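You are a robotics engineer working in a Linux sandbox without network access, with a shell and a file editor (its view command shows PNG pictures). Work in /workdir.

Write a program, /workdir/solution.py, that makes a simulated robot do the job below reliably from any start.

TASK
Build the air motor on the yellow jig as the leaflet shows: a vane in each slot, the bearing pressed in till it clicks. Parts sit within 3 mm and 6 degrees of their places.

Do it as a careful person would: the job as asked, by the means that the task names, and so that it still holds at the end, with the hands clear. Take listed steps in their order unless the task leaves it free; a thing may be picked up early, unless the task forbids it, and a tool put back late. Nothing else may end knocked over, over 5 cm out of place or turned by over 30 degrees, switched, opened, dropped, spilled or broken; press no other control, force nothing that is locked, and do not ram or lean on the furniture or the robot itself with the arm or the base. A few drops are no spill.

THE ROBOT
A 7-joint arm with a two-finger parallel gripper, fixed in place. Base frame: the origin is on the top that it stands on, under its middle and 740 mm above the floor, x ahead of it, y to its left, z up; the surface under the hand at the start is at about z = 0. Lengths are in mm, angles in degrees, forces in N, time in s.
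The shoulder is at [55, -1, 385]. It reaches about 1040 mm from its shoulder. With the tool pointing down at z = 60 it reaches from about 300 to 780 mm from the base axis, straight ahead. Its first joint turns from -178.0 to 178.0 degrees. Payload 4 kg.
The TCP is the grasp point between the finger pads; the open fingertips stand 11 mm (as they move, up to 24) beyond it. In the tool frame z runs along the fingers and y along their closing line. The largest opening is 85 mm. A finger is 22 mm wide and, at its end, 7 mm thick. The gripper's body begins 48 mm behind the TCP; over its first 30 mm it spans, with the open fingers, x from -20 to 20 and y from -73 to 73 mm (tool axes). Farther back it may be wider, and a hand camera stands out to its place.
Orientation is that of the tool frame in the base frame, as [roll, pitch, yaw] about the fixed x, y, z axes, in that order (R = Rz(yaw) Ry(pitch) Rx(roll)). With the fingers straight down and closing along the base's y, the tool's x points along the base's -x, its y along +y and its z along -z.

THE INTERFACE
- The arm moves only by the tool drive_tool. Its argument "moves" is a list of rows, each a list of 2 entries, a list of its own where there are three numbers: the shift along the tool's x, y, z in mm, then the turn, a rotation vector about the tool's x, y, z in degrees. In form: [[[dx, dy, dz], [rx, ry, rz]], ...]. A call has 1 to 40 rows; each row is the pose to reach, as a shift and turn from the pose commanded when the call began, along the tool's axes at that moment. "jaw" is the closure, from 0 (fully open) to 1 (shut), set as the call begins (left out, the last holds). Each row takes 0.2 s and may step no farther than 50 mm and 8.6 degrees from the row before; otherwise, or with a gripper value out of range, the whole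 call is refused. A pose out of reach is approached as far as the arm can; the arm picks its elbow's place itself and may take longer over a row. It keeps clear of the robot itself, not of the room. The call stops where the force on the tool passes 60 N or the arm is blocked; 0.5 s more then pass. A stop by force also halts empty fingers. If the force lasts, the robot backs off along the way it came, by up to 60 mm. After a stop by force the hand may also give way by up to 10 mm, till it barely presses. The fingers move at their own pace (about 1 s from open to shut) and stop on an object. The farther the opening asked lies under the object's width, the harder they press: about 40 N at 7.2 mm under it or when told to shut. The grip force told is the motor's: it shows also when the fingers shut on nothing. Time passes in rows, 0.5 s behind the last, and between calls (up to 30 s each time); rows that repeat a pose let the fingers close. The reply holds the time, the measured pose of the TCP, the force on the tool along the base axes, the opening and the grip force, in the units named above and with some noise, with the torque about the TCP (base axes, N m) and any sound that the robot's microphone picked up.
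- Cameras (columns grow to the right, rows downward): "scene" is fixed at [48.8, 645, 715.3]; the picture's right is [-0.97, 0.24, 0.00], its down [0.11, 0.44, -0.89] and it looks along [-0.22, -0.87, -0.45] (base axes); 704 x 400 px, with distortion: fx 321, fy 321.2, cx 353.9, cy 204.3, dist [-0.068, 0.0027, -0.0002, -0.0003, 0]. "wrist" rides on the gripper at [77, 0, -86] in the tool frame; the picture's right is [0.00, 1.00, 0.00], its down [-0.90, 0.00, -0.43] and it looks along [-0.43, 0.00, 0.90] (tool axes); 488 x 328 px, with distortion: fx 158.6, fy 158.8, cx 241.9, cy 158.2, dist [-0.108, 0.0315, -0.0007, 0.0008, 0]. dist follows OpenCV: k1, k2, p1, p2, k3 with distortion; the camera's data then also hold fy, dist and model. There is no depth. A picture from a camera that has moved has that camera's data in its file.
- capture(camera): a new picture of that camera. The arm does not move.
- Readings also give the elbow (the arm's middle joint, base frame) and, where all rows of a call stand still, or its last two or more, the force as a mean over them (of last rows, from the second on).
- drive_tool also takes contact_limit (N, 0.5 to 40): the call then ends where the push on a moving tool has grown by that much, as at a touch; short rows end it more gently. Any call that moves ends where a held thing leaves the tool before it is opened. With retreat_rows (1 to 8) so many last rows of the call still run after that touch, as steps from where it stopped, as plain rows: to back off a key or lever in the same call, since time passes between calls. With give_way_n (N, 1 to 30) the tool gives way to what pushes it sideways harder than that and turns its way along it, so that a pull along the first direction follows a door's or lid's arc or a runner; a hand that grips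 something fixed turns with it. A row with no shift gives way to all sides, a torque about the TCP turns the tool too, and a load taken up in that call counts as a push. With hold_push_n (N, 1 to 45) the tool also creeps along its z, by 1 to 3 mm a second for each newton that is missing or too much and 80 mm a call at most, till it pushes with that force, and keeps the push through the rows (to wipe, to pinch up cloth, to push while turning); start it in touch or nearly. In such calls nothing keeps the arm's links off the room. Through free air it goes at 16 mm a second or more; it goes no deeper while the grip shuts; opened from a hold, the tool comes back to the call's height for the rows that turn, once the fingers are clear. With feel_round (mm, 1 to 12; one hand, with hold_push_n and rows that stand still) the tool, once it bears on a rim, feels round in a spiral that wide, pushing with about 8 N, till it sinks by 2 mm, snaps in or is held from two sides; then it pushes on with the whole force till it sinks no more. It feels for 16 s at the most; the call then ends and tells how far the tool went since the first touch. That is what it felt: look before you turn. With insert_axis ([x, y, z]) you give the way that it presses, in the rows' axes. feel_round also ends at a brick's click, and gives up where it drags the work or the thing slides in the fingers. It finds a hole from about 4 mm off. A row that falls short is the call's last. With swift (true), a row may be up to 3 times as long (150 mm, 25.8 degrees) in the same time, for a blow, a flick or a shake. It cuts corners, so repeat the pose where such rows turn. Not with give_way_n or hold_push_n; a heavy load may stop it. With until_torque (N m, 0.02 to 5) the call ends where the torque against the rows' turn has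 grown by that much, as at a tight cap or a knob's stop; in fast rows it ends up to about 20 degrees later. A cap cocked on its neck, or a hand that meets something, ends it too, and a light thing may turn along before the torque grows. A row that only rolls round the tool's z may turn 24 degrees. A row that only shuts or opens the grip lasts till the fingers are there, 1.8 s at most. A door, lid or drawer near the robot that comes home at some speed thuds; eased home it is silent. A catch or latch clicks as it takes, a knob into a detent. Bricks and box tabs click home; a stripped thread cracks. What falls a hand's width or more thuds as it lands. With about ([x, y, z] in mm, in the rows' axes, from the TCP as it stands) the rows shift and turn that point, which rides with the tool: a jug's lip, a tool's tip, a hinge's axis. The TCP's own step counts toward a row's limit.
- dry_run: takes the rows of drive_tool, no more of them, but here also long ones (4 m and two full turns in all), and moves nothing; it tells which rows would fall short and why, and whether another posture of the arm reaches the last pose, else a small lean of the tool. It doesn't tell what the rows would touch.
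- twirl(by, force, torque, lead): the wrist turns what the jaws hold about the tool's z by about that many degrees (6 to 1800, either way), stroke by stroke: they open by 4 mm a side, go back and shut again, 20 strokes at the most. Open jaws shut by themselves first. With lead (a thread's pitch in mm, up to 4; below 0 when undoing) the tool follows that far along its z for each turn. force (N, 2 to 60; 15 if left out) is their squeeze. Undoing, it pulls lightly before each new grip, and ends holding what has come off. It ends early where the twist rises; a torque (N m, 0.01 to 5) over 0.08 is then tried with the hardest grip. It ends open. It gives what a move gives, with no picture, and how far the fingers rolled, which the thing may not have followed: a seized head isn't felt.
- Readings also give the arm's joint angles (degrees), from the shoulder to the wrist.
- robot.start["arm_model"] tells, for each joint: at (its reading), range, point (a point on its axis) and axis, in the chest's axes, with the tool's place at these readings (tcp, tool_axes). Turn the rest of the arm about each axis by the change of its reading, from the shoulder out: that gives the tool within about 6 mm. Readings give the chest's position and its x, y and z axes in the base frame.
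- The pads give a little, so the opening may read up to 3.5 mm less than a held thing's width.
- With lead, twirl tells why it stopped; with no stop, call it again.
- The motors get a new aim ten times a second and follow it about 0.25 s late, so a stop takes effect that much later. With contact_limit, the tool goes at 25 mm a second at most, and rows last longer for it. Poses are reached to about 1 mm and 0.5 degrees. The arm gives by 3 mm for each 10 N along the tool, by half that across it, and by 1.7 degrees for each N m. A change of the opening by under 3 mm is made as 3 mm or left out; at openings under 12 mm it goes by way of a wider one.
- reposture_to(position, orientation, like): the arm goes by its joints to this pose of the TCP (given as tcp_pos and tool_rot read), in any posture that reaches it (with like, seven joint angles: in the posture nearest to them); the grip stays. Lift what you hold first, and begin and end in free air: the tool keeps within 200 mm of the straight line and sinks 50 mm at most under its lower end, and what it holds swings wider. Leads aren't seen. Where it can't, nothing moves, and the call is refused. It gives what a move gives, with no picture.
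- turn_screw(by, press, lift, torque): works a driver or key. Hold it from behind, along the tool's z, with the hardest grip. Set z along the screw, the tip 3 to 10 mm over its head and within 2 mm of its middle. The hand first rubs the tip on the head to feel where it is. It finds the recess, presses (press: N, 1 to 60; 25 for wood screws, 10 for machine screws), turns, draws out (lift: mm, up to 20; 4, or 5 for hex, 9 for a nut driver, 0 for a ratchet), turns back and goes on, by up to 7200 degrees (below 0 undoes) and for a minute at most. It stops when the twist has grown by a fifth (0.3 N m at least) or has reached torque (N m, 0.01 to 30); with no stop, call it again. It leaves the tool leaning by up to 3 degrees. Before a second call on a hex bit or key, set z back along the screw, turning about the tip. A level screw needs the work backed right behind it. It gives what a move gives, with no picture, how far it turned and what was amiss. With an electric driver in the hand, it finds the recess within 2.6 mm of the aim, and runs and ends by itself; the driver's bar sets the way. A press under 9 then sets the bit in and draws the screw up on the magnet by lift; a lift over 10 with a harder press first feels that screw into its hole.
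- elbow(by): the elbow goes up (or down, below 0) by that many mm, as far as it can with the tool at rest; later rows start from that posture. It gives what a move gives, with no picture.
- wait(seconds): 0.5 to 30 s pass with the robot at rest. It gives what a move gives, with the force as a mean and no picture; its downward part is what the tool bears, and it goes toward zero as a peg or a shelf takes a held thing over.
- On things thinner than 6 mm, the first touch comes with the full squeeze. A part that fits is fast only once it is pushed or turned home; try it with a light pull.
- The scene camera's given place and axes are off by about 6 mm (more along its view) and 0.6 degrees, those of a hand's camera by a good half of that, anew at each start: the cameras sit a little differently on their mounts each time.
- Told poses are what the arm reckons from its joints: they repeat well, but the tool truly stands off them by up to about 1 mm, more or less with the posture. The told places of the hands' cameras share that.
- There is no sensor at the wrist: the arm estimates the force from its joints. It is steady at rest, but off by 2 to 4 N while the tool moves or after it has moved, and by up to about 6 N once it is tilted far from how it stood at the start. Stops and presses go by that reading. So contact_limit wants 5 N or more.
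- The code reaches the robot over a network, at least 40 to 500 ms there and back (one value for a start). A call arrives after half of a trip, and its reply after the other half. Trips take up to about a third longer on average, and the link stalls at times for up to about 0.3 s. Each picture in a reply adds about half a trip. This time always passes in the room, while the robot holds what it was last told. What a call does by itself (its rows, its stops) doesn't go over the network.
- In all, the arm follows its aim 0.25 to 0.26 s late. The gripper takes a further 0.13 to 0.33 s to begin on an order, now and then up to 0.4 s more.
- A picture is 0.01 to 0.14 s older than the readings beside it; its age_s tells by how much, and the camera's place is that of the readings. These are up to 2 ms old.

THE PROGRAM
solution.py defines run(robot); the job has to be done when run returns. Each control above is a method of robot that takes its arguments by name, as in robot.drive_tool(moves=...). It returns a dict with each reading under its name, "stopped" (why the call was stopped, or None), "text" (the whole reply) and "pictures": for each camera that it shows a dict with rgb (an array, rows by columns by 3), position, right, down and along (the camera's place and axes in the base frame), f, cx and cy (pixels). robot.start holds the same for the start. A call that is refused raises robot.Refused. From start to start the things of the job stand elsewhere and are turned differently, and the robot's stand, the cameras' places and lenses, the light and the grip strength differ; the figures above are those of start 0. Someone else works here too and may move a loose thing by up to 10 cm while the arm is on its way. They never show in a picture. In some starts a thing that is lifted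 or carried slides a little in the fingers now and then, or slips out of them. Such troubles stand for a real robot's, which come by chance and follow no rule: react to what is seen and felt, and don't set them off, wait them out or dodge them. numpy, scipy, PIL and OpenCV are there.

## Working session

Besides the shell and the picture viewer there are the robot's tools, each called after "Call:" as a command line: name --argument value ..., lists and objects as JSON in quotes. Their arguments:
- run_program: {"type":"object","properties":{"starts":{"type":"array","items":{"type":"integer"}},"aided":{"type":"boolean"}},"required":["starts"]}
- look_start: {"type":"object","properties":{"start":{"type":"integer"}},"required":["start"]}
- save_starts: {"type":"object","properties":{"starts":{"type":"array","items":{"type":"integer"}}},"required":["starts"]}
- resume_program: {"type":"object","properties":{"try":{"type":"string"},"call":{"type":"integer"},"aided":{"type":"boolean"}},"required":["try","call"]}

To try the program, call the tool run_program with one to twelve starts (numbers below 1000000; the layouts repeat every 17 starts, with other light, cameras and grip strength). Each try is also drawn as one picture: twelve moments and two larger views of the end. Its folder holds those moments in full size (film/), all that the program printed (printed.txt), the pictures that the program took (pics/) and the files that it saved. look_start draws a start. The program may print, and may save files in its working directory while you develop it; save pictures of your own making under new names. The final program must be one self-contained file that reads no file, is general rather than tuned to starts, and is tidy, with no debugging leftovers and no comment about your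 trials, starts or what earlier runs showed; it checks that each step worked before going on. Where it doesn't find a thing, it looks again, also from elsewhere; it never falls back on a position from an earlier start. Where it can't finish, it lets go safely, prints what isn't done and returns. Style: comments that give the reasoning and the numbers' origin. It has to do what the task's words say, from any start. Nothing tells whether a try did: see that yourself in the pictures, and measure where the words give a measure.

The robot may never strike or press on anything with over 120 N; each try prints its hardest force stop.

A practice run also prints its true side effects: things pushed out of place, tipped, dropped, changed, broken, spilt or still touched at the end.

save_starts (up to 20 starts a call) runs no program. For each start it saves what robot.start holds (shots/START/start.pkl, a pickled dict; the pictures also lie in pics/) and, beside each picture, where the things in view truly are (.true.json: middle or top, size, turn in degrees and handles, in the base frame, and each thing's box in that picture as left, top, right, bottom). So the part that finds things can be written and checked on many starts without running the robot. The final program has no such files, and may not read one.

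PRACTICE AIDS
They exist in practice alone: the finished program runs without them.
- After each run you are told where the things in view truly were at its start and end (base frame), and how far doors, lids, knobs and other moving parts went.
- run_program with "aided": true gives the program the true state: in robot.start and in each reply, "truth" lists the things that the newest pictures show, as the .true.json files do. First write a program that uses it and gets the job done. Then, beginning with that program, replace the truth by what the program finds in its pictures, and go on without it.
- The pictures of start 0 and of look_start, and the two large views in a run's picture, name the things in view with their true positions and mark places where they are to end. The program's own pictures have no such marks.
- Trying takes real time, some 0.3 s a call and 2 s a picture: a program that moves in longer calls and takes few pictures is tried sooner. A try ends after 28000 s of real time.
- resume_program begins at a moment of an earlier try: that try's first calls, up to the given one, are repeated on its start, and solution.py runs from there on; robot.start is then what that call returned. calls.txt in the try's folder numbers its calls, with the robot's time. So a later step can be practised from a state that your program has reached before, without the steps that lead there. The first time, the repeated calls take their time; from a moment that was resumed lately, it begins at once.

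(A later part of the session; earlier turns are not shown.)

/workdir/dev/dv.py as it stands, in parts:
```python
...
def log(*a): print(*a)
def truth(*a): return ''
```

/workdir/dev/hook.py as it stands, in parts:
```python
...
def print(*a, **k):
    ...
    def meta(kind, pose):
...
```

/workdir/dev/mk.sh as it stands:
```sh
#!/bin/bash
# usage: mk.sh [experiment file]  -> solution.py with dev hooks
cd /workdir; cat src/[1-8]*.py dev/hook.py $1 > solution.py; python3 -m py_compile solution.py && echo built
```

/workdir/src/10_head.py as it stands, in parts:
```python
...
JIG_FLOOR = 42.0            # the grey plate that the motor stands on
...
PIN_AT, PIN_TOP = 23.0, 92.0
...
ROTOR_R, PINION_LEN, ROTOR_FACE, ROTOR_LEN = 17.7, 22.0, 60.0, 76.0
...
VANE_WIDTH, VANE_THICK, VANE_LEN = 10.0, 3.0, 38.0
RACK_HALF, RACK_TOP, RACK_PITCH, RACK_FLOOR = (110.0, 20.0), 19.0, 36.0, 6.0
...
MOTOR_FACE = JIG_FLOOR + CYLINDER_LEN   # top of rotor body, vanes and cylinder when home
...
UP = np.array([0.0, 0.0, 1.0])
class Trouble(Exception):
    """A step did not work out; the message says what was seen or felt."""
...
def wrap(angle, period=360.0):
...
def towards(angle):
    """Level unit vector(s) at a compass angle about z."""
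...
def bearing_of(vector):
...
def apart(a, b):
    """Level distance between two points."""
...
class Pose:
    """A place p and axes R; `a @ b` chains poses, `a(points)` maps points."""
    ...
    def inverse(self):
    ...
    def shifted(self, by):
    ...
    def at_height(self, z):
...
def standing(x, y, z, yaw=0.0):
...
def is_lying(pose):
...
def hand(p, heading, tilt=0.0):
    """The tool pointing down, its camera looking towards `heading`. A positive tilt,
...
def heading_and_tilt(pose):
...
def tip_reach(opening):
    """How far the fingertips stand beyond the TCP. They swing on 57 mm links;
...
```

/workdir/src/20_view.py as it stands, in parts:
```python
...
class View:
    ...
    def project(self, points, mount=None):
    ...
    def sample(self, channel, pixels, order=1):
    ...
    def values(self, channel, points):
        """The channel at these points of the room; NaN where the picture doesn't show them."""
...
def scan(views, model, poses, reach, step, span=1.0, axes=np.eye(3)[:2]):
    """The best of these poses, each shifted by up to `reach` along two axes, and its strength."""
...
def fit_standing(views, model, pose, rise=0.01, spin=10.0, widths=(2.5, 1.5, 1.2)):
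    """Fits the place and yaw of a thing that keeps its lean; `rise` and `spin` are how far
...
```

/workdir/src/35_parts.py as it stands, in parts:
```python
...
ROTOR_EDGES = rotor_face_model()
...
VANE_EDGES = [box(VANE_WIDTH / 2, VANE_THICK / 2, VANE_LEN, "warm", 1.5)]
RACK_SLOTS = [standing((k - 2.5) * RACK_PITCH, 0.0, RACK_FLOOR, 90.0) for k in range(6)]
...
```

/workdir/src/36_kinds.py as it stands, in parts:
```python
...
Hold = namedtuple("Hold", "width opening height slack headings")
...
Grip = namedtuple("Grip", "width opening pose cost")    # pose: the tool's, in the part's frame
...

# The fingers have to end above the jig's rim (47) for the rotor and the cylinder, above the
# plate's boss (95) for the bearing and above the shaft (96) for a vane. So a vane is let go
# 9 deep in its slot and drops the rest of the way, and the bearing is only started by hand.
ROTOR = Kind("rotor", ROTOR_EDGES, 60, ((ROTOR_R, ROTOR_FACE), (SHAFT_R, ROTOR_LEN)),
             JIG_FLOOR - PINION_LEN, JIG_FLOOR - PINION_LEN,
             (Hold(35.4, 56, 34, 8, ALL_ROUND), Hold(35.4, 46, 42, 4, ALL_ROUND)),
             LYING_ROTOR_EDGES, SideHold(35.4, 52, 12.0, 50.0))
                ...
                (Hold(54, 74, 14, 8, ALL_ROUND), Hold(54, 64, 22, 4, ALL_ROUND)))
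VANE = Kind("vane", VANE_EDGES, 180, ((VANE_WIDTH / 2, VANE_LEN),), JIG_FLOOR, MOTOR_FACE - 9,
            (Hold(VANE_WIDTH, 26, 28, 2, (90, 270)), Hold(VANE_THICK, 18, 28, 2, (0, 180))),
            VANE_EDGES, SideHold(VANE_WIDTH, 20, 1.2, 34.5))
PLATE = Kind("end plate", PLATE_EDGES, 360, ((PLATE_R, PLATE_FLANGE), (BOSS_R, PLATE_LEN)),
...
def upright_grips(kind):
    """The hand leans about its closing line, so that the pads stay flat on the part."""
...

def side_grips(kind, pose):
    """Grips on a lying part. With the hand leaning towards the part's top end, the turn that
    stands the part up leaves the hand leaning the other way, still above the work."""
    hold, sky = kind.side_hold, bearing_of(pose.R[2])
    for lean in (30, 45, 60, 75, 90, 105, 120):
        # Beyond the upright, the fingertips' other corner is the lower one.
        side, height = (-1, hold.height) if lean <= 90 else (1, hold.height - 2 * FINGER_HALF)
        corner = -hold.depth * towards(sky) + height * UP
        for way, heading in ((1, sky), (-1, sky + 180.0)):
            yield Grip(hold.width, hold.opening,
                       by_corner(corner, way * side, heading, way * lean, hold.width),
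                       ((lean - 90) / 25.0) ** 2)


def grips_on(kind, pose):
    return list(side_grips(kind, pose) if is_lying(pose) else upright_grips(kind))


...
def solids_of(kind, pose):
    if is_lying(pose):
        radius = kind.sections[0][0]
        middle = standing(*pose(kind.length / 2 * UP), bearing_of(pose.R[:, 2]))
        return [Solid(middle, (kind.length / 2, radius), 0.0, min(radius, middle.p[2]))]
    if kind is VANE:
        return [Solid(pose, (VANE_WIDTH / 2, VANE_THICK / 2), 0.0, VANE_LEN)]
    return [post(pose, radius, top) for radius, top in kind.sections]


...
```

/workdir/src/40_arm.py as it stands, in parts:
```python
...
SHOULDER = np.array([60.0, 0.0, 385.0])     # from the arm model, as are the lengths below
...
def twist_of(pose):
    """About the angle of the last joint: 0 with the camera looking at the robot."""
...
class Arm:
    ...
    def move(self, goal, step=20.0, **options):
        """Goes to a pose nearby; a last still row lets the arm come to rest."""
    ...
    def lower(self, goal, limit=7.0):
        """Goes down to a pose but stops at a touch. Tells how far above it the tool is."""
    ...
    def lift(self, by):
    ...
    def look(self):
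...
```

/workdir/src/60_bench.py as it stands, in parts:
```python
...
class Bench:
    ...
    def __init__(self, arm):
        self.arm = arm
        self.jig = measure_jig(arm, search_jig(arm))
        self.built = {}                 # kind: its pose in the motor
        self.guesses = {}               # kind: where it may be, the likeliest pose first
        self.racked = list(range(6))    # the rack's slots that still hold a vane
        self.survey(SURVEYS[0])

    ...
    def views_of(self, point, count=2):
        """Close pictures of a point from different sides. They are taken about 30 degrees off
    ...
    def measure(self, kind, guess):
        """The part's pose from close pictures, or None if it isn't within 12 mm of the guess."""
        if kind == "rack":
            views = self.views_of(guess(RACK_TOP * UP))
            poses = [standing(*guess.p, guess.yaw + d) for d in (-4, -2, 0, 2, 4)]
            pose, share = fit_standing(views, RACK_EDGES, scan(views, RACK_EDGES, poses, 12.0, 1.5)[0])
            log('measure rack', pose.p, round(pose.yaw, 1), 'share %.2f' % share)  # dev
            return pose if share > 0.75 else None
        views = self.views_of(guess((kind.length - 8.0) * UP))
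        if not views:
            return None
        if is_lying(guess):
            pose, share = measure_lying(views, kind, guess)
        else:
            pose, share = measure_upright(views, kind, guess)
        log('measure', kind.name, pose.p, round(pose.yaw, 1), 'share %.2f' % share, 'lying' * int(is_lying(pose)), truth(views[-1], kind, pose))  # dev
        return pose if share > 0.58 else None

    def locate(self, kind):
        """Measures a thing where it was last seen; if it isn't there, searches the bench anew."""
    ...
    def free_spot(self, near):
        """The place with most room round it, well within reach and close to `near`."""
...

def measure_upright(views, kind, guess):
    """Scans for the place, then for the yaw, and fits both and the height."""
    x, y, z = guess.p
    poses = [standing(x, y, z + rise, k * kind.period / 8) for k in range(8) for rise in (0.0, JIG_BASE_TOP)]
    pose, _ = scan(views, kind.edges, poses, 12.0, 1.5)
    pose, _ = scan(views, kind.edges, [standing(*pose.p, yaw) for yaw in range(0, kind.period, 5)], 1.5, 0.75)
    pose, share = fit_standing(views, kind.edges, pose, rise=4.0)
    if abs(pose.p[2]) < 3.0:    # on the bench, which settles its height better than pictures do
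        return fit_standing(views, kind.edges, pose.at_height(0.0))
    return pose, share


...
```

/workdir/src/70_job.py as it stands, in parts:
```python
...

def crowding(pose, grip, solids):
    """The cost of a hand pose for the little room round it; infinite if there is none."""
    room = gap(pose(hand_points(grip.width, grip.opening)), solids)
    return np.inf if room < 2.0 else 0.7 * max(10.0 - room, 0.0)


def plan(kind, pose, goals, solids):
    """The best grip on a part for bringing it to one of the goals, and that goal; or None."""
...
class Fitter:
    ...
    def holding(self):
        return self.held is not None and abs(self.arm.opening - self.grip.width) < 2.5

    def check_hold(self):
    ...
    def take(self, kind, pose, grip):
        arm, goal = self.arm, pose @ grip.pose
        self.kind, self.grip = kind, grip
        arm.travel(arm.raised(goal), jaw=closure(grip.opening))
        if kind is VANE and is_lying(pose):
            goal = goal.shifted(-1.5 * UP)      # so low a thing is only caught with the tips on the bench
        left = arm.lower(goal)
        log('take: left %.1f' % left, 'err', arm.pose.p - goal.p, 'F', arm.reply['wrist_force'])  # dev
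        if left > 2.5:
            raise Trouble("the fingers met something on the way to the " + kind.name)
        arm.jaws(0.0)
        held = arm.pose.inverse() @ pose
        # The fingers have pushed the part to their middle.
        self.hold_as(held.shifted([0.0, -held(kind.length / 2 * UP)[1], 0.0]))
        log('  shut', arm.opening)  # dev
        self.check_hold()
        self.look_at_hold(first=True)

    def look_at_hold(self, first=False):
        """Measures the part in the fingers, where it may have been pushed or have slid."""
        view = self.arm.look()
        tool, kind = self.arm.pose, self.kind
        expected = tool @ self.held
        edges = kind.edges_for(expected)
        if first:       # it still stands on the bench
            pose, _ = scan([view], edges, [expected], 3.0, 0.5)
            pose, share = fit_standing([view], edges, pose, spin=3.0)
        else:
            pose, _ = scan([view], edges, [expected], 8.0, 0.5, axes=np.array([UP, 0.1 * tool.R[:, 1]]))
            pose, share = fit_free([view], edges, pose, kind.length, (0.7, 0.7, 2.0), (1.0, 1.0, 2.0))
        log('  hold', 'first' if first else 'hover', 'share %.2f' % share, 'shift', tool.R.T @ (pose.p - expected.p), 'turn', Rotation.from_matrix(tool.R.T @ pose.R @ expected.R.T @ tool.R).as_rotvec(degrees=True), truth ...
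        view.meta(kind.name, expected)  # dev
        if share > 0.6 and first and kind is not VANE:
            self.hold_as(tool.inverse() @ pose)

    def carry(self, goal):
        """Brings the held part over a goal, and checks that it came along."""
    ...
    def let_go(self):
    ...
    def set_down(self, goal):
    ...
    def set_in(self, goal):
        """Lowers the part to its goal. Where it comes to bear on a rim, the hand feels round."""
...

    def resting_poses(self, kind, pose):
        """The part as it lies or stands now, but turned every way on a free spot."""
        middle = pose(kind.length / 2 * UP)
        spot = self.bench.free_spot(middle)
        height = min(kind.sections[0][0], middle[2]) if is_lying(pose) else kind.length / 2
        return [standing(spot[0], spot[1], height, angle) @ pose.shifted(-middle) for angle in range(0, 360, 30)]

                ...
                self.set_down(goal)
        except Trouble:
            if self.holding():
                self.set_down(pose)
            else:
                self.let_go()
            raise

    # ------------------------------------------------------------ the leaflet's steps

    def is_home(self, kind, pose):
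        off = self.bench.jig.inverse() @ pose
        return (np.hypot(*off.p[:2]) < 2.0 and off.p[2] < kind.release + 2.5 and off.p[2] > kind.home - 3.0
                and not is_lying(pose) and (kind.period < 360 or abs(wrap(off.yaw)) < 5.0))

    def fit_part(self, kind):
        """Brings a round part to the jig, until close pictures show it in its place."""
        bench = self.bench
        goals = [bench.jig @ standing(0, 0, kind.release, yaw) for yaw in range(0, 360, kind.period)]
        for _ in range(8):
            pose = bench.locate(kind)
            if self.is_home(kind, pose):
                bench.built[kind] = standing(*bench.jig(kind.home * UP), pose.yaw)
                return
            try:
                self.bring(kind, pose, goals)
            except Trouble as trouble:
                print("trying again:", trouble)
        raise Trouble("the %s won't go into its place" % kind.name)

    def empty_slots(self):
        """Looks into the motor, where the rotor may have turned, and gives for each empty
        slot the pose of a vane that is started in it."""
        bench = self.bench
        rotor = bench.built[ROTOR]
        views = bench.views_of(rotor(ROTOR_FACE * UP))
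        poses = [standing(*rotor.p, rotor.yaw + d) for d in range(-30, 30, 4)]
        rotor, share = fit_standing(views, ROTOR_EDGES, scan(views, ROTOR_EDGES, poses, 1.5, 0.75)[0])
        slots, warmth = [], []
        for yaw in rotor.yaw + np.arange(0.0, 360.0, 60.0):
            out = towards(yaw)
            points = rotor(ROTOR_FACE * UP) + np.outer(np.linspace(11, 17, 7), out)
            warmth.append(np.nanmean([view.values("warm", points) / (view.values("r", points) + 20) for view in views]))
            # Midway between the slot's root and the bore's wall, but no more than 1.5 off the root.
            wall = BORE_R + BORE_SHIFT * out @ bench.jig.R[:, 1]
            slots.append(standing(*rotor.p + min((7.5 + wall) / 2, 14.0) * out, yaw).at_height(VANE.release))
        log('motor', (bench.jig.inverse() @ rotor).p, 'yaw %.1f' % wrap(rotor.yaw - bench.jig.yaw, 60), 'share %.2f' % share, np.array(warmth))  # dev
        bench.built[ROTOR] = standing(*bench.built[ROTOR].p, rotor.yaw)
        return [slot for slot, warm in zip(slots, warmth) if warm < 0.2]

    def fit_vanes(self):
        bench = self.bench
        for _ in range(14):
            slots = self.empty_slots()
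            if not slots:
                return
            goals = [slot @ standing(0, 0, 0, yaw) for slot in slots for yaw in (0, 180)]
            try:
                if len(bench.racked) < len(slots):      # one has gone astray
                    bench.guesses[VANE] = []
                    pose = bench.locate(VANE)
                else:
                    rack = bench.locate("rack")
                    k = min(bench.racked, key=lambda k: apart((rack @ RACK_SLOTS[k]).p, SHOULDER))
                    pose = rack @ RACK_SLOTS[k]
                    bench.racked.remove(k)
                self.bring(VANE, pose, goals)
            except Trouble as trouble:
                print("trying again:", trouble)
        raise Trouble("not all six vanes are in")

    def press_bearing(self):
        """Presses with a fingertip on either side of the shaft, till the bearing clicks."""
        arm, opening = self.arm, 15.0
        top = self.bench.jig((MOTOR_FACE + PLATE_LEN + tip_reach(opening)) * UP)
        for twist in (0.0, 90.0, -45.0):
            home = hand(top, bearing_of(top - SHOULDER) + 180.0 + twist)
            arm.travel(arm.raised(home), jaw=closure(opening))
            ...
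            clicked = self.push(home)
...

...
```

```bash
cd /workdir && python3 - <<'EOF'
import re
def sub(f,a,b):
    s=open(f).read(); assert s.count(a)==1,(f,a,s.count(a)); open(f,'w').write(s.replace(a,b))
K='src/36_kinds.py'
sub(K,'''# The fingers have to end above the jig's rim (47) for the rotor and the cylinder, above the
# plate's boss (95) for the bearing and above the shaft (96) for a vane. So a vane is let go
# 9 deep in its slot and drops the rest of the way, and the bearing is only started by hand.
''','''# The fingers have to end above the jig's rim (47) for the rotor and the cylinder, and above the
# plate's boss (95) for the bearing, which is therefore only started by hand. A vane ends flush
# with the rotor, so it always drops the last of its way. The farther it drops, the farther it
# may bounce along its slot: it is let go with the fingertips just above the rotor's face, else
# above the pin, else above the shaft.
VANE_NIP = 4.5      # how much of a vane the fingers have when they hold it by its faces
VANE_RELEASES = (JIG_FLOOR + VANE_NIP + 0.8, PIN_TOP + 1.5 + VANE_NIP - VANE_LEN, MOTOR_FACE - 9)
''')
sub(K,'''JIG_FLOOR, MOTOR_FACE - 9,
            (Hold(VANE_WIDTH, 26, 28, 2, (90, 270)), Hold(VANE_THICK, 18, 28, 2, (0, 180))),
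            VANE_EDGES,''','''JIG_FLOOR, VANE_RELEASES[0],
            (Hold(VANE_WIDTH, 22, 28, 2, (90, 270)),), VANE_EDGES,''')
sub(K,'''def side_grips(kind, pose):''','''def face_grips():
    """A vane by its faces, with the fingers so far to one side that they pass the rotor's shaft."""
    return [Grip(VANE_THICK, 14.0, hand([side * 6.5, 0.0, VANE_LEN - VANE_NIP + tip_reach(VANE_THICK)], heading), -3.0)
            for side in (-1, 1) for heading in (0.0, 180.0)]


def side_grips(kind, pose):''')
sub(K,'''    return list(side_grips(kind, pose) if is_lying(pose) else upright_grips(kind))''','''    if is_lying(pose):
        return list(side_grips(kind, pose))
    return list(upright_grips(kind)) + (face_grips() if kind is VANE else [])''')
B='src/60_bench.py'
sub(B,'''        self.racked = list(range(6))    # the rack's slots that still hold a vane
''','''        self.racked = set(range(6))     # the rack's slots that should still hold a vane
        self.seen_racked = set()        # ... and those that looked so in the last pictures
''')
sub(B,'''            log('measure rack', pose.p, round(pose.yaw, 1), 'share %.2f' % share)  # dev
''','''            self.seen_racked = {k for k in range(6) if redness_over_rack(views, pose, k) > 0.05}
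            log('measure rack', pose.p, round(pose.yaw, 1), 'share %.2f' % share, [round(100 * redness_over_rack(views, pose, k)) for k in range(6)])  # dev
''')
sub(B,'''def measure_upright(views, kind, guess):''','''def best_of(values):
    return max((value for value in values if np.isfinite(value)), default=-1.0)


def redness_over_rack(views, rack, k):
    """How much redder than the wood it is where a vane would stand: 0.1 to 0.2 if one does."""
    def redness(view, points):
        return np.ma.masked_invalid(view.values("red", points) / (view.values("r", points) + 10))

    vane = (rack @ RACK_SLOTS[k])([[x, 0, z] for x in (-2.5, 0, 2.5) for z in (28, 31, 34, 36)])
    wood = rack([[x, y, RACK_TOP] for x in range(-90, 91, 10) for y in (-14, 14)])
    return best_of(np.ma.filled(redness(view, vane).mean() - np.ma.median(redness(view, wood)), np.nan)
                   for view in views)


def warmth_in_slot(views, face, out):
    """How much warmer than the cylinder's steel it is in one of the rotor's slots, as a share
    of the steel's brightness: about -0.05 without a vane and 0.2 to 0.4 with one."""
    slot, steel = face + np.outer(np.linspace(13, 16.5, 5), out), face + 25 * towards(np.arange(0, 360, 10))
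    warmth = []
    for view in views:
        red, blue = (np.median(view.sample(channel, view.project(steel))) for channel in "rb")
        warmth.append(np.mean(view.values("r", slot) / red - view.values("b", slot) / blue))
    return best_of(warmth)


def measure_upright(views, kind, guess):''')
J='src/70_job.py'
s=open(J).read()
a=s.index('    def resting_poses'); b=s.index('    # ------------------------------------------------------------ the leaflet')
s=s[:a]+'''    def tap_in(self, goal):
        """Tries a vane at a slot and, while it lands on the lip, a little to each side."""
        arm = self.arm
        self.carry(goal)
        view = arm.look(); view.meta('vane', arm.pose @ self.held); log('  hover', truth(view, VANE, arm.pose @ self.held))  # dev
        for along, across in TAPS:
            target = goal @ Pose([along, across, 0.0]) @ self.held.inverse()
            arm.move(target.at_height(arm.aim.p[2]))
            left = arm.lower(target)
            log('tap', (along, across), 'z %.0f' % goal.p[2], 'left %.1f' % left, 'F', goal.R.T @ arm.reply['wrist_force'])  # dev
            self.check_hold()
            if left < 5.0:      # on the lip it would be 9 at least
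                return self.let_go()
            arm.lift(3.0)
        raise Trouble("the vane doesn't go into its slot")

    def resting_poses(self, kind, pose):
        """Where a part can be put down to take it anew: a vane in a free slot of the rack,
        anything else as it lies or stands now, but turned every way on a free spot."""
        bench = self.bench
        if kind is VANE:
            return [bench.guesses["rack"][0] @ RACK_SLOTS[k] @ standing(0, 0, 0, yaw)
                    for k in range(6) if k not in bench.racked for yaw in (0, 180)]
        middle = pose(kind.length / 2 * UP)
        spot = bench.free_spot(middle)
        height = min(kind.sections[0][0], middle[2]) if is_lying(pose) else kind.length / 2
        return [standing(spot[0], spot[1], height, angle) @ pose.shifted(-middle) for angle in range(0, 360, 30)]

    def route(self, kind, pose, goals):
        """A grip and one of the goals; or, if no grip serves both for taking the part and for
        putting it in, a grip and a place to rest it where one does. None if neither exists."""
        solids = self.bench.solids(without=pose)
        return (plan(kind, pose, goals, solids)
                or plan(kind, pose, [rest for rest in self.resting_poses(kind, pose)
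                                     if plan(kind, rest, goals, solids)], solids))

    def bring(self, kind, pose, route):
        """Takes a part and puts it at the route's end; if that fails, back on the bench."""
        if not route:
            raise Trouble("there is no room to take hold of the " + kind.name)
        grip, goal = route
        log('route', kind.name, 'w', grip.width, grip.opening, 'to', goal.p, [(round(twist_of(p @ grip.pose)), round(heading_and_tilt(p @ grip.pose)[1])) for p in (pose, goal)])  # dev
        try:
            self.take(kind, pose, grip)
            if kind is VANE:
                self.tap_in(goal)
            elif apart(goal.p, self.bench.jig.p) < 1.0:
                self.set_in(goal)
            else:
                self.set_down(goal)
        except Trouble:
            if self.holding():
                self.set_down(pose)
            else:
                self.let_go()
            raise

'''+s[b:]
a=s.index('    def empty_slots'); b=s.index('    def press_bearing')
s=s[:a]+'''    def empty_slots(self):
        """Looks into the motor, where the rotor may have turned, and gives a vane's place in
        each empty slot: 13 out, which is 1 clear of the slot's root and of the nearest wall."""
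        bench = self.bench
        rotor = bench.built[ROTOR]
        views = bench.views_of(rotor(ROTOR_FACE * UP))
        poses = [standing(*rotor.p, rotor.yaw + d) for d in range(-30, 30, 4)]
        seen, share = fit_standing(views, ROTOR_EDGES, scan(views, ROTOR_EDGES, poses, 1.5, 0.75)[0])
        bench.built[ROTOR] = standing(*rotor.p, seen.yaw)
        # The rotor's play in the jig is about as large as the pictures' error, so both count alike.
        face = (rotor.p + seen.p) / 2 + ROTOR_FACE * UP
        log('motor', (bench.jig.inverse() @ seen).p, 'yaw %.1f' % wrap(seen.yaw - bench.jig.yaw, 60), 'share %.2f' % share, [round(100 * warmth_in_slot(views, face, towards(yaw))) for yaw in seen.yaw + np.arange(0.0, 360.0, 60.0)], vanes_in(views, bench.jig))  # dev
        return [standing(*face + 13.0 * towards(yaw), yaw) for yaw in seen.yaw + np.arange(0.0, 360.0, 60.0)
                if warmth_in_slot(views, face, towards(yaw)) < 0.09]

    def fit_vane(self, slots):
        """Brings one vane to one of these slots, or a step on the way there."""
        bench = self.bench
        rack = bench.locate("rack")
        places = [rack @ slot for slot in RACK_SLOTS]
        if len(bench.racked) < len(slots):
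            bench.racked |= bench.seen_racked
        if len(bench.racked) < len(slots):      # one has fallen; it goes first, as it may be in the way
            bench.guesses[VANE], source = [], None
            pose = bench.locate(VANE)
        else:
            source = min(bench.racked, key=lambda k: apart(places[k].p, SHOULDER))
            pose = places[source]
        # The slots beside the pin can't be reached low, but the bore leaves a vane no play there.
        low, anyhow = ([slot.at_height(z) @ standing(0, 0, 0, yaw) for z in heights for slot in slots for yaw in (0, 180)]
                       for heights in (VANE_RELEASES[:1], VANE_RELEASES))
        route = self.route(VANE, pose, low) or self.route(VANE, pose, anyhow)
        bench.racked.discard(source)
        self.bring(VANE, pose, route)
        bench.racked |= {k for k in range(6) if apart(places[k].p, route[1].p) < 1.0}

    def fit_vanes(self):
        for _ in range(20):
            slots = self.empty_slots()
            if not slots:
                return
            try:
                self.fit_vane(slots)
            except Trouble as trouble:
                print("trying again:", trouble)
        raise Trouble("not all six vanes are in")

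'''+s[b:]
s=s.replace('self.bring(kind, pose, goals)','self.bring(kind, pose, self.route(kind, pose, goals))')
s=re.sub(r"    if best: log\('plan'.*\n","",s)
s=s.replace('''abs(self.arm.opening - self.grip.width) < 2.5''','''abs(self.arm.opening - self.grip.width) < min(2.5, self.grip.width / 2)''')
s=s.replace('''        self.look_at_hold(first=True)
''','''        if kind is not VANE:    # too little of a vane shows between the fingers
            self.look_at_hold(first=True)
''').replace("share > 0.6 and first and kind is not VANE","share > 0.6 and first")
s=s.replace('''def crowding(''','''# Where to try a vane, along and across its slot, which leaves it 1 and 0.5 of play each way.
TAPS = sorted(((1.3 * i, 0.8 * j) for i in range(-2, 3) for j in range(-3, 4)),
              key=lambda tap: np.hypot(*tap))[:21]


def crowding(''')
open(J,'w').write(s)
EOF
cat >> dev/hook.py <<'EOF'
def vanes_in(views, J):
    C = J.inverse(); T = {tuple(t['centre']): t for v in views for t in v.truth or [] if t['name'] == 'fibre vane'}
    R = [t['centre'] for v in views for t in v.truth or [] if t['name'] == 'slotted rotor']
    if not R: return ''
    return '| V ' + ' '.join('%d:%.1f' % (bearing_of(C(c)) % 360, apart(c, R[0])) + ('' if abs(c[2] - 61) < 1 else '@%.0f' % c[2]) for c in sorted(T, key=lambda c: bearing_of(C(c)) % 360) if apart(c, J.p) < 40)
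EOF
dev/mk.sh; python3 - <<'EOF'
import os; os.chdir('/workdir')
exec(open('dev/dv.py').read()); print([tuple(round(x,1) for x in t) for t in TAPS])
EOF
```

```text
built
[(0.0, 0.0), (0.0, -0.8), (0.0, 0.8), (-1.3, 0.0), (1.3, 0.0), (-1.3, -0.8), (-1.3, 0.8), (1.3, -0.8), (1.3, 0.8), (0.0, -1.6), (0.0, 1.6), (-1.3, -1.6), (-1.3, 1.6), (1.3, -1.6), (1.3, 1.6), (0.0, -2.4), (0.0, 2.4), (-2.6, 0.0), (2.6, 0.0), (-2.6, -0.8), (-2.6, 0.8)]
```

Call:
run_program --starts '[0,1,2,3,4,5,6,7,8,9]' --aided true

```text
start 0: the program ran to its end; ended at 518 s after 255 calls; force stops 0; side effects: none; picture: runs/021_start0/film.png
truly, at the start (base frame, mm): slotted rotor middle [591.0, -326.0, 38.0], turned -67.0 degrees; motor cylinder middle [387.0, -353.0, 19.0], turned 144.0 degrees; end plate middle [528.0, -187.0, 8.0], turned -117.0 degrees; rotor bearing middle [443.0, -565.0, 4.0], turned -164.0 degrees
truly, at the end (base frame, mm): slotted rotor middle [453.0, -255.0, 58.0], turned 16.0 degrees; motor cylinder middle [453.0, -255.0, 61.0], turned -45.0 degrees; end plate middle [453.0, -254.0, 88.0], turned -45.0 degrees; rotor bearing middle [453.0, -254.0, 92.0], turned -147.0 degrees; rotor block middle [354.0, -71.0, 15.0], turned -45.0 degrees; leaflet middle [705.0, -115.0, 133.0], turned -41.0 degrees; vane rack middle [611.0, -471.0, 10.0], turned -49.0 degrees
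The motor is built.

start 1: the program ran to its end; ended at 1216 s after 642 calls; force stops 0; side effects: none; picture: runs/021_start1/film.png
truly, at the start (base frame, mm): slotted rotor middle [381.0, -291.0, 38.0], turned -26.0 degrees; motor cylinder middle [483.0, 52.0, 19.0], turned -14.0 degrees; fibre vane middle [565.0, -343.0, 25.0], turned 73.0 degrees; fibre vane middle [599.0, -354.0, 25.0], turned 73.0 degrees; fibre vane middle [634.0, -364.0, 25.0], turned 73.0 degrees; fibre vane middle [668.0, -374.0, 25.0], turned 73.0 degrees; fibre vane middle [703.0, -384.0, 25.0], turned 73.0 degrees; fibre vane middle [737.0, -395.0, 25.0], turned 73.0 degrees; end plate middle [542.0, -484.0, 8.0], turned 125.0 degrees; rotor bearing middle [483.0, -285.0, 4.0], turned -175.0 degrees; leaflet middle [755.0, 3.0, 133.0], turned -45.0 degrees; rotor block middle [354.0, 0.0, 15.0], turned -45.0 degrees
truly, at the end (base frame, mm): slotted rotor middle [452.0, -184.0, 58.0], turned 74.0 degrees; motor cylinder middle [452.0, -184.0, 61.0], turned -43.0 degrees; fibre vane middle [639.0, -331.0, 2.0], turned -123.0 degrees; fibre vane middle [737.0, -394.0, 25.0], turned 73.0 degrees; end plate middle [542.0, -484.0, 8.0], turned 125.0 degrees; rotor bearing middle [483.0, -285.0, 4.0], turned -175.0 degrees; vane rack middle [651.0, -369.0, 10.0], turned -17.0 degrees; leaflet middle [755.0, 3.0, 133.0], turned -45.0 degrees
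trying again: the arm stopped on its way
trying again: the arm stopped on its way
trying again: the arm stopped on its way
trying again: there is no room to take hold of the vane
trying again: there is no room to take hold of the vane
trying again: there is no room to take hold of the vane
trying again: there is no room to take hold of the vane
trying again: there is no room to take hold of the vane
trying again: there is no room to take hold of the vane
trying again: there is no room to take hold of the vane
trying again: there is no room to take hold of the vane
trying again: there is no room to take hold of the vane
trying again: there is no room to take hold of the vane
trying again: there is no room to take hold of the vane
trying again: there is no room to take hold of the vane
trying again: there is no room to take hold of the vane
trying again: there is no room to take hold of the vane
Stopped: not all six vanes are in. Not done: vanes, end plate, bearing, pressing the bearing in.

start 2: the program ran to its end; ended at 700 s after 354 calls; force stops 0; side effects: none; picture: runs/021_start2/film.png
truly, at the start (base frame, mm): slotted rotor middle [335.0, -153.0, 46.0], turned 58.0 degrees; motor cylinder middle [251.0, -203.0, 19.0], turned 54.0 degrees; fibre vane middle [545.0, -257.0, 25.0], turned 46.0 degrees; fibre vane middle [571.0, -282.0, 25.0], turned 46.0 degrees; fibre vane middle [597.0, -307.0, 25.0], turned 46.0 degrees; fibre vane middle [623.0, -332.0, 25.0], turned 46.0 degrees; fibre vane middle [649.0, -357.0, 25.0], turned 46.0 degrees; end plate middle [366.0, -316.0, 8.0], turned 174.0 degrees; rotor bearing middle [533.0, -64.0, 4.0], turned -141.0 degrees; vane rack middle [584.0, -295.0, 10.0], turned -44.0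 degrees
truly, at the end (base frame, mm): slotted rotor middle [382.0, -184.0, 58.0], turned 136.0 degrees; motor cylinder middle [382.0, -184.0, 61.0], turned -46.0 degrees; end plate middle [382.0, -184.0, 88.0], turned -44.0 degrees; rotor bearing middle [382.0, -184.0, 93.0], turned -172.0 degrees; rotor block middle [283.0, 0.0, 15.0], turned -45.0 degrees; vane rack middle [583.0, -294.0, 10.0], turned -44.0 degrees; leaflet middle [538.0, 120.0, 133.0], turned -43.0 degrees
trying again: can't find the vane
trying again: the vane is not in the fingers
trying again: the bearing is not in the fingers
trying again: the bearing is not in the fingers
trying again: the bearing is not in the fingers
trying again: the bearing is not in the fingers
trying again: the bearing is not in the fingers
trying again: the bearing is not in the fingers
trying again: the bearing is not in the fingers
Stopped: the bearing won't go into its place. Not done: bearing, pressing the bearing in.

start 3: the program ran to its end; ended at 2752 s after 1341 calls; force stops 0; side effects: none; picture: runs/021_start3/film.png
truly, at the start (base frame, mm): slotted rotor middle [104.0, -249.0, 38.0], turned 101.0 degrees; motor cylinder middle [16.0, -390.0, 19.0], turned 179.0 degrees; fibre vane middle [216.0, -632.0, 25.0], turned -9.0 degrees; fibre vane middle [210.0, -667.0, 25.0], turned -9.0 degrees; fibre vane middle [205.0, -703.0, 25.0], turned -9.0 degrees; fibre vane middle [199.0, -738.0, 25.0], turned -9.0 degrees; fibre vane middle [193.0, -774.0, 25.0], turned -9.0 degrees; fibre vane middle [187.0, -809.0, 25.0], turned -9.0 degrees; end plate middle [288.0, -408.0, 8.0], turned -165.0 degrees; rotor bearing middle [102.0, -344.0, 4.0], turned 78.0 degrees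; rotor block middle [200.0, -250.0, 15.0], turned -90.0 degrees; leaflet middle [484.0, -460.0, 133.0], turned -91.0 degrees; vane rack middle [202.0, -720.0, 10.0], turned -99.0 degrees
truly, at the end (base frame, mm): slotted rotor middle [140.0, -450.0, 58.0], turned 150.0 degrees; motor cylinder middle [140.0, -450.0, 61.0], turned -89.0 degrees; fibre vane middle [163.0, -521.0, 8.0], turned -177.0 degrees; fibre vane middle [205.0, -702.0, 25.0], turned -9.0 degrees; fibre vane middle [199.0, -738.0, 25.0], turned -9.0 degrees; fibre vane middle [187.0, -809.0, 25.0], turned -9.0 degrees; end plate middle [288.0, -408.0, 8.0], turned -165.0 degrees; rotor bearing middle [102.0, -344.0, 4.0], turned 78.0 degrees; vane rack middle [202.0, -720.0, 10.0], turned -99.0 degrees
trying again: the arm stopped on its way
trying again: can't find the vane
trying again: can't find the vane
trying again: can't find the vane
trying again: can't find the vane
trying again: can't find the vane
trying again: can't find the vane
trying again: can't find the vane
trying again: can't find the vane
trying again: can't find the vane
trying again: can't find the vane
trying again: can't find the vane
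trying again: can't find the vane
trying again: the arm stopped on its way
trying again: can't find the vane
trying again: can't find the vane
trying again: can't find the vane
trying again: can't find the vane
trying again: can't find the vane
trying again: can't find the vane
Stopped: not all six vanes are in. Not done: vanes, end plate, bearing, pressing the bearing in.

start 4: the program ran to its end; ended at 478 s after 248 calls; force stops 0; side effects: none; picture: runs/021_start4/film.png
truly, at the start (base frame, mm): slotted rotor middle [403.0, -97.0, 38.0], turned 35.0 degrees; motor cylinder middle [353.0, -239.0, 19.0], turned -158.0 degrees; fibre vane middle [497.0, -273.0, 25.0], turned 22.0 degrees; fibre vane middle [510.0, -307.0, 25.0], turned 22.0 degrees; fibre vane middle [524.0, -340.0, 25.0], turned 22.0 degrees; fibre vane middle [537.0, -374.0, 25.0], turned 22.0 degrees; fibre vane middle [550.0, -407.0, 25.0], turned 22.0 degrees; fibre vane middle [564.0, -441.0, 25.0], turned 22.0 degrees; end plate middle [476.0, 65.0, 8.0], turned -46.0 degrees; rotor bearing middle [502.0, -458.0, 4.0], turned -45.0 degrees; leaflet middle [703.0, 102.0, 133.0], turned -44.0 degrees; rotor block middle [389.0, 36.0, 15.0], turned -45.0 degrees
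truly, at the end (base frame, mm): slotted rotor middle [488.0, -149.0, 58.0], turned 74.0 degrees; motor cylinder middle [488.0, -148.0, 61.0], turned -44.0 degrees; end plate middle [488.0, -149.0, 88.0], turned -45.0 degrees; rotor bearing middle [488.0, -149.0, 92.0], turned -50.0 degrees; rotor block middle [389.0, 36.0, 15.0], turned -45.0 degrees; vane rack middle [529.0, -355.0, 10.0], turned -68.0 degrees; leaflet middle [703.0, 102.0, 133.0], turned -44.0 degrees
trying again: the arm stopped on its way
The motor is built.

start 5: the program ran to its end; ended at 774 s after 346 calls; force stops 0; side effects: none; picture: runs/021_start5/film.png
truly, at the start (base frame, mm): slotted rotor middle [326.0, -293.0, 38.0], turned 115.0 degrees; motor cylinder middle [469.0, -137.0, 19.0], turned 68.0 degrees; fibre vane middle [523.0, -403.0, 25.0], turned 70.0 degrees; fibre vane middle [557.0, -415.0, 25.0], turned 70.0 degrees; fibre vane middle [590.0, -428.0, 25.0], turned 70.0 degrees; fibre vane middle [624.0, -440.0, 25.0], turned 70.0 degrees; fibre vane middle [658.0, -453.0, 25.0], turned 70.0 degrees; fibre vane middle [692.0, -465.0, 25.0], turned 70.0 degrees; end plate middle [360.0, -382.0, 8.0], turned 68.0 degrees; rotor bearing middle [638.0, -315.0, 4.0], turned 116.0 degrees; leaflet middle [730.0, -142.0, 133.0], turned -49.0 degrees; rotor block middle [354.0, -71.0, 15.0], turned -45.0 degrees
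truly, at the end (base frame, mm): slotted rotor middle [453.0, -255.0, 58.0], turned -168.0 degrees; motor cylinder middle [453.0, -255.0, 61.0], turned -45.0 degrees; end plate middle [453.0, -255.0, 88.0], turned -45.0 degrees; rotor bearing middle [453.0, -255.0, 93.0], turned 124.0 degrees; rotor block middle [354.0, -71.0, 15.0], turned -45.0 degrees; vane rack middle [605.0, -433.0, 10.0], turned -20.0 degrees; leaflet middle [730.0, -142.0, 133.0], turned -49.0 degrees
trying again: can't find the vane
trying again: the bearing is not in the fingers
trying again: the bearing is not in the fingers
trying again: the bearing is not in the fingers
trying again: the bearing is not in the fingers
trying again: the bearing is not in the fingers
trying again: the bearing is not in the fingers
trying again: the bearing is not in the fingers
Stopped: the bearing won't go into its place. Not done: bearing, pressing the bearing in.

start 6: the program ran to its end; ended at 2071 s after 1153 calls; force stops 0; side effects: none; picture: runs/021_start6/film.png
truly, at the start (base frame, mm): slotted rotor middle [538.0, -81.0, 38.0], turned -15.0 degrees; motor cylinder middle [522.0, 16.0, 19.0], turned -157.0 degrees; fibre vane middle [449.0, -213.0, 25.0], turned 59.0 degrees; fibre vane middle [480.0, -232.0, 25.0], turned 59.0 degrees; fibre vane middle [511.0, -250.0, 25.0], turned 59.0 degrees; fibre vane middle [541.0, -269.0, 25.0], turned 59.0 degrees; fibre vane middle [572.0, -288.0, 25.0], turned 59.0 degrees; fibre vane middle [603.0, -306.0, 25.0], turned 59.0 degrees; end plate middle [344.0, -130.0, 8.0], turned 80.0 degrees; rotor bearing middle [561.0, -157.0, 4.0], turned -95.0 degrees; vane rack middle [526.0, -260.0, 10.0], turned -31.0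 degrees
truly, at the end (base frame, mm): slotted rotor middle [417.0, -78.0, 58.0], turned 15.0 degrees; motor cylinder middle [417.0, -77.0, 61.0], turned -45.0 degrees; fibre vane middle [355.0, -175.0, 5.0], turned 107.0 degrees; fibre vane middle [480.0, -232.0, 25.0], turned 59.0 degrees; fibre vane middle [511.0, -250.0, 25.0], turned 59.0 degrees; fibre vane middle [541.0, -269.0, 25.0], turned 59.0 degrees; fibre vane middle [572.0, -288.0, 25.0], turned 59.0 degrees; fibre vane middle [603.0, -306.0, 25.0], turned 59.0 degrees; end plate middle [344.0, -130.0, 8.0], turned 80.0 degrees; rotor bearing middle [561.0, -157.0, 4.0], turned -95.0 degrees; vane rack middle [526.0, -260.0, 10.0], turned -31.0 degrees
trying again: the arm stopped on its way
trying again: can't find the vane
trying again: can't find the vane
trying again: can't find the vane
trying again: can't find the vane
trying again: can't find the vane
trying again: can't find the vane
trying again: can't find the vane
trying again: can't find the vane
trying again: there is no room to take hold of the vane
trying again: can't find the vane
trying again: can't find the vane
trying again: can't find the vane
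trying again: can't find the vane
trying again: the vane is not in the fingers
trying again: the arm stopped on its way
trying again: the arm stopped on its way
trying again: the arm stopped on its way
trying again: the arm stopped on its way
trying again: the arm stopped on its way
Stopped: not all six vanes are in. Not done: vanes, end plate, bearing, pressing the bearing in.

start 7: the program ran to its end; ended at 632 s after 313 calls; force stops 0; side effects: none; picture: runs/021_start7/film.png
truly, at the start (base frame, mm): slotted rotor middle [524.0, -175.0, 38.0], turned 174.0 degrees; motor cylinder middle [238.0, -251.0, 19.0], turned 65.0 degrees; end plate middle [362.0, -421.0, 8.0], turned 121.0 degrees; rotor bearing middle [572.0, -283.0, 4.0], turned -173.0 degrees; vane rack middle [635.0, -431.0, 10.0], turned -20.0 degrees; leaflet middle [736.0, -155.0, 133.0], turned -43.0 degrees; rotor block middle [354.0, -71.0, 15.0], turned -45.0 degrees
truly, at the end (base frame, mm): slotted rotor middle [453.0, -255.0, 58.0], turned -164.0 degrees; motor cylinder middle [453.0, -255.0, 61.0], turned -45.0 degrees; end plate middle [453.0, -255.0, 88.0], turned -48.0 degrees; rotor bearing middle [453.0, -255.0, 93.0], turned 172.0 degrees; rotor block middle [354.0, -71.0, 15.0], turned -45.0 degrees; leaflet middle [736.0, -155.0, 133.0], turned -43.0 degrees
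trying again: the bearing is not in the fingers
Stopped: can't find the bearing. Not done: bearing, pressing the bearing in.

start 8: the program ran to its end; ended at 212 s after 113 calls; force stops 0; side effects: none; picture: runs/021_start8/film.png
truly, at the start (base frame, mm): slotted rotor middle [260.0, -130.0, 38.0], turned 61.0 degrees; motor cylinder middle [144.0, -153.0, 19.0], turned 80.0 degrees; fibre vane middle [449.0, -288.0, 25.0], turned 45.0 degrees; fibre vane middle [475.0, -313.0, 25.0], turned 45.0 degrees; fibre vane middle [551.0, -390.0, 25.0], turned 45.0 degrees; fibre vane middle [577.0, -415.0, 25.0], turned 45.0 degrees; end plate middle [437.0, -84.0, 8.0], turned -155.0 degrees; rotor bearing middle [302.0, -264.0, 4.0], turned 64.0 degrees; vane rack middle [513.0, -351.0, 10.0], turned -45.0 degrees
truly, at the end (base frame, mm): slotted rotor middle [382.0, -183.0, 58.0], turned 134.0 degrees; motor cylinder middle [144.0, -153.0, 19.0], turned 80.0 degrees; fibre vane middle [449.0, -288.0, 25.0], turned 45.0 degrees; fibre vane middle [475.0, -313.0, 25.0], turned 45.0 degrees; fibre vane middle [551.0, -390.0, 25.0], turned 45.0 degrees; fibre vane middle [577.0, -415.0, 25.0], turned 45.0 degrees; end plate middle [437.0, -84.0, 8.0], turned -155.0 degrees; rotor bearing middle [302.0, -264.0, 4.0], turned 64.0 degrees; rotor block middle [283.0, 0.0, 15.0], turned -45.0 degrees; leaflet middle [526.0, 88.0, 133.0], turned -40.0 degrees
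Stopped: can't find the cylinder. Not done: cylinder, vanes, end plate, bearing, pressing the bearing in.

start 9: the program ran to its end; ended at 499 s after 247 calls; force stops 0; side effects: none; picture: runs/021_start9/film.png
truly, at the start (base frame, mm): slotted rotor middle [591.0, -278.0, 18.0], turned -124.0 degrees; motor cylinder middle [362.0, -192.0, 19.0], turned 38.0 degrees; fibre vane middle [507.0, -423.0, 25.0], turned 78.0 degrees; fibre vane middle [543.0, -430.0, 25.0], turned 78.0 degrees; fibre vane middle [578.0, -438.0, 25.0], turned 78.0 degrees; fibre vane middle [613.0, -445.0, 25.0], turned 78.0 degrees; fibre vane middle [648.0, -453.0, 25.0], turned 78.0 degrees; fibre vane middle [684.0, -460.0, 25.0], turned 78.0 degrees; end plate middle [504.0, -118.0, 8.0], turned 16.0 degrees; rotor bearing middle [695.0, -311.0, 4.0], turned 74.0 degrees
truly, at the end (base frame, mm): slotted rotor middle [488.0, -220.0, 58.0], turned 12.0 degrees; motor cylinder middle [487.0, -219.0, 61.0], turned -44.0 degrees; end plate middle [488.0, -220.0, 88.0], turned -45.0 degrees; rotor bearing middle [488.0, -220.0, 92.0], turned 76.0 degrees; rotor block middle [389.0, -35.0, 15.0], turned -45.0 degrees; vane rack middle [594.0, -441.0, 10.0], turned -12.0 degrees; leaflet middle [742.0, -25.0, 133.0], turned -40.0 degrees
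The motor is built.
```

```bash
cd /workdir; for s in 0 1 2 3 4 5 6 7 8 9; do echo "== $s: $(grep ' motor ' runs/021_start$s/log.txt | tail -1 | cut -d'|' -f2)  taps: $(grep -c ' tap ' runs/021_start$s/log.txt)"; done; echo; grep -h "measure bearing" runs/021_start{0,2,5,7}/log.txt | cut -c1-150 | head -24; echo; grep "measure cyl\|survey" runs/021_start8/log.txt | cut -c1-200 | head
```

```text
== 0: [78] PRINT The motor is built.  taps: 7
== 1:  V 116:14.9 300:13.3 358:12.7  taps: 3
== 2:  V 61:12.6 119:12.4 180:14.1 243:13.6 302:12.4 356:13.5  taps: 6
== 3:  V   taps: 0
== 4: [76] PRINT The motor is built.  taps: 6
== 5:  V 55:12.2 122:12.4 179:15.6 235:14.3 290:13.0 353:12.8  taps: 6
== 6:  V   taps: 0
== 7:  V 0:12.7 59:12.6 117:13.3 179:14.1 246:13.6 300:12.6  taps: 7
== 8:   taps: 0
== 9: [75] PRINT The motor is built.  taps: 6

[74] measure bearing [ 442.6 -564.7    0. ] -3.6 share 0.86  | true-est [ 0.4 -0.3 -0. ] yaw -10 tilt 0
[78] measure bearing [ 453.  -254.4   88.7] 13.8 share 0.96  | true-est [0.  0.4 0.3] yaw -11 tilt 0
[101] measure bearing [533.2 -63.9  -0. ] 16.0 share 1.00  | true-est [-0.2 -0.1  0. ] yaw -7 tilt 0
[105] measure bearing [ 384.5 -185.1   94.1] 5.0 share 0.64  | true-est [-2.5  1.1 -5.1] yaw 3 tilt 0
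[107] measure bearing [ 380.4 -187.    95. ] 6.1 share 0.67  | true-est [ 1.6  3.  -6. ] yaw 2 tilt 0
[109] measure bearing [ 383.5 -180.7   95.7] -2.8 share 0.64  | true-est [-1.5 -3.3 -6.7] yaw 11 tilt 0
[111] measure bearing [ 385.4 -185.4   96.1] -17.3 share 0.65  | true-est [-3.4  1.4 -7.1] yaw -5 tilt 0
[113] measure bearing [ 384.1 -180.5   95.8] -2.1 share 0.66  | true-est [-2.1 -3.5 -6.8] yaw 10 tilt 0
[115] measure bearing [ 385.4 -185.1   95.6] 42.6 share 0.65  | true-est [-3.4  1.1 -6.6] yaw -5 tilt 0
[117] measure bearing [ 385.5 -185.7   96.2] -6.6 share 0.63  | true-est [-3.5  1.7 -7.2] yaw 15 tilt 0
[101] measure bearing [ 638.8 -314.3   -0. ] 35.7 share 0.99  | true-est [-0.8 -0.7  0. ] yaw -10 tilt 0
[105] measure bearing [ 455.  -252.1   93.9] 11.7 share 0.65  | true-est [-2.  -2.9 -4.9] yaw -8 tilt 0
[107] measure bearing [ 451.5 -257.5   95.7] 39.1 share 0.66  | true-est [ 1.5  2.5 -6.7] yaw -5 tilt 0
[109] measure bearing [ 455.3 -251.6   95.2] -1.0 share 0.64  | true-est [-2.3 -3.4 -6.2] yaw 5 tilt 0
[111] measure bearing [ 456.8 -256.5   96.1] -6.7 share 0.64  | true-est [-3.8  1.5 -7.1] yaw 11 tilt 0
[113] measure bearing [ 457.  -256.9   96. ] 4.3 share 0.65  | true-est [-4.   1.9 -7. ] yaw -0 tilt 0
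[115] measure bearing [ 456.6 -256.7   95. ] -6.0 share 0.65  | true-est [-3.6  1.7 -6. ] yaw 10 tilt 0
[117] measure bearing [ 457.  -256.9   96.6] -16.5 share 0.66  | true-est [-4.   1.9 -7.6] yaw -9 tilt 0
[73] measure bearing [ 571.6 -282.5    0. ] -1.2 share 0.89  | true-est [ 0.4 -0.5 -0. ] yaw 8 tilt 0
[77] measure bearing [ 451.2 -256.7   94.5] 0.6 share 0.58  | true-est [ 1.8  1.7 -5.5] yaw -9 tilt 0
[79] measure bearing [ 450.5 -257.4   95.8] -5.0 share 0.56  | true-est [ 2.5  2.4 -6.8] yaw -3 tilt 0
[89] measure bearing [360.3 -73.3   0. ] 4.9 share 0.22  | true-est [  92.7 -181.7   89. ] yaw -13 tilt 0
[91] measure bearing [ 728.5 -455.4   11. ] 20.0 share 0.24  | true-est [-275.5  200.4   78. ] yaw 2 tilt 0
[93] measure bearing [ 624.2 -438.5    6.4] 15.8 share 0.29  | true-est [-171.2  183.5   82.6] yaw 6 tilt 0

[16] survey {'rotor': [0.86, 0.66], 'cylinder': [0.77, 0.46], 'end plate': [0.88, 0.49], 'bearing': [0.57, 0.27], 'vane': [0.35, 0.32], 'rack': [0.72, 0.3], 'block': [0.77, 0.49]}
[24] measure cylinder [ 258.4 -139.5    0. ] 165.7 share 0.07  | true-est [-114.4  -13.5   -0. ] yaw -86 tilt 0
[26] measure cylinder [327.4  25.4   8.5] -1.3 share 0.21  | true-est [-183.4 -178.4   -8.5] yaw 81 tilt 0
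[34] survey {'cylinder': [0.8, 0.64], 'end plate': [0.87, 0.51], 'bearing': [0.6, 0.28], 'vane': [0.34, 0.33], 'rack': [0.72, 0.33], 'block': [0.77, 0.49]}
[36] measure cylinder [ 388.4 -182.1   10.3] -45.5 share 0.36  | true-est [-244.4   29.1  -10.3] yaw 125 tilt 0
[38] measure cylinder [337.5  13.9   8.3] -0.5 share 0.22  | true-est [-193.5 -166.9   -8.3] yaw 81 tilt 0
[47] survey {'cylinder': [0.82, 0.54], 'end plate': [0.87, 0.5], 'bearing': [0.6, 0.35], 'vane': [0.4, 0.35], 'rack': [0.83, 0.32], 'block': [0.69, 0.43]}
[49] measure cylinder [ 383.2 -179.3   -0. ] 88.7 share 0.34  | true-est [-239.2   26.3    0. ] yaw -9 tilt 0
[51] measure cylinder [314.2  46.7   7. ] 1.8 share 0.24  | true-est [-170.2 -199.7   -7. ] yaw 78 tilt 0
```

```bash
cd /workdir && grep -h -B3 "left the tool" runs/021_start*/log.txt | cut -c1-170 | head -70
```

```text
[32] route vane w 3.0 14.0 to [ 443.1 -174.7   47.3] [(-73, 0), (-21, 0)]
[32] take: left 0.5 err [ 0.7 -0.7  0.5] F [1.0, -0.2, 0.9]
[32]   shut 3.1
[32]   short: [ 0.2  0.4 -0.2] stopped in row 15: the held thing left the tool; the commanded pose is now the measured on [-38.2, 36.0, -19.6, 111.1, 19.4, 35.7, -39.3] 
--
[51] take: left 0.2 err [0.4 0.4 0.2] F [1.0, -0.6, 0.3]
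[51]   shut 3.1
[51]   HEARD thud t 256.6
[51]   short: [-0.5 -0.4 -0.2] stopped in row 16: the held thing left the tool; the commanded pose is now the measured on [-51.9, 42.1, -41.6, 110.3, 40.5, 43.3, -60.2] t
--
[75] route vane w 3.0 14.0 to [ 443.  -174.5   47.3] [(-75, 0), (-23, 0)]
[75] take: left -0.4 err [-0.7 -0.2 -0.4] F [0.6, 0.2, 0.1]
[75]   shut 3.1
[75]   short: [218.6 -30.9  -0.8] stopped in row 8: the held thing left the tool; the commanded pose is now the measured one [-49.3, 67.8, -55.7, 59.0, 52.6, 75.5, -88.5]
--
[32] take: left -0.4 err [-1.  -0.4 -0.4] F [0.0, 1.8, 1.7]
[32]   shut 3.1
[32]   HEARD thud t 185.2
[32]   short: [18.5 -4.9 -0.1] stopped in row 15: the held thing left the tool; the commanded pose is now the measured on [-96.6, 41.2, -26.2, 102.4, 25.6, 42.4, -26.0] t
--
[32] route vane w 3.0 14.0 to [ 500.5 -145.5   47.3] [(53, 0), (32, 0)]
[32] take: left -0.5 err [ 0.   0.3 -0.5] F [1.3, -0.7, 1.8]
[32]   shut 3.2
[32]   short: [-35.1 123.1  12.4] stopped in row 4: the held thing left the tool; the commanded pose is now the measured one [-21.9, 45.4, 16.3, 90.6, -16.1, 46.3, 66.5] 
--
[32] route vane w 3.0 14.0 to [407.7 -67.2  47.3] [(88, 0), (-35, 0)]
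[32] take: left -0.4 err [-0.4  0.3 -0.4] F [0.0, 0.2, -0.2]
[32]   shut 3.1
[32]   short: [133.5  71.1   0.2] stopped in row 5: the held thing left the tool; the commanded pose is now the measured one [-57.8, 46.2, -46.2, 105.7, 44.5, 48.0, 41.6]
```

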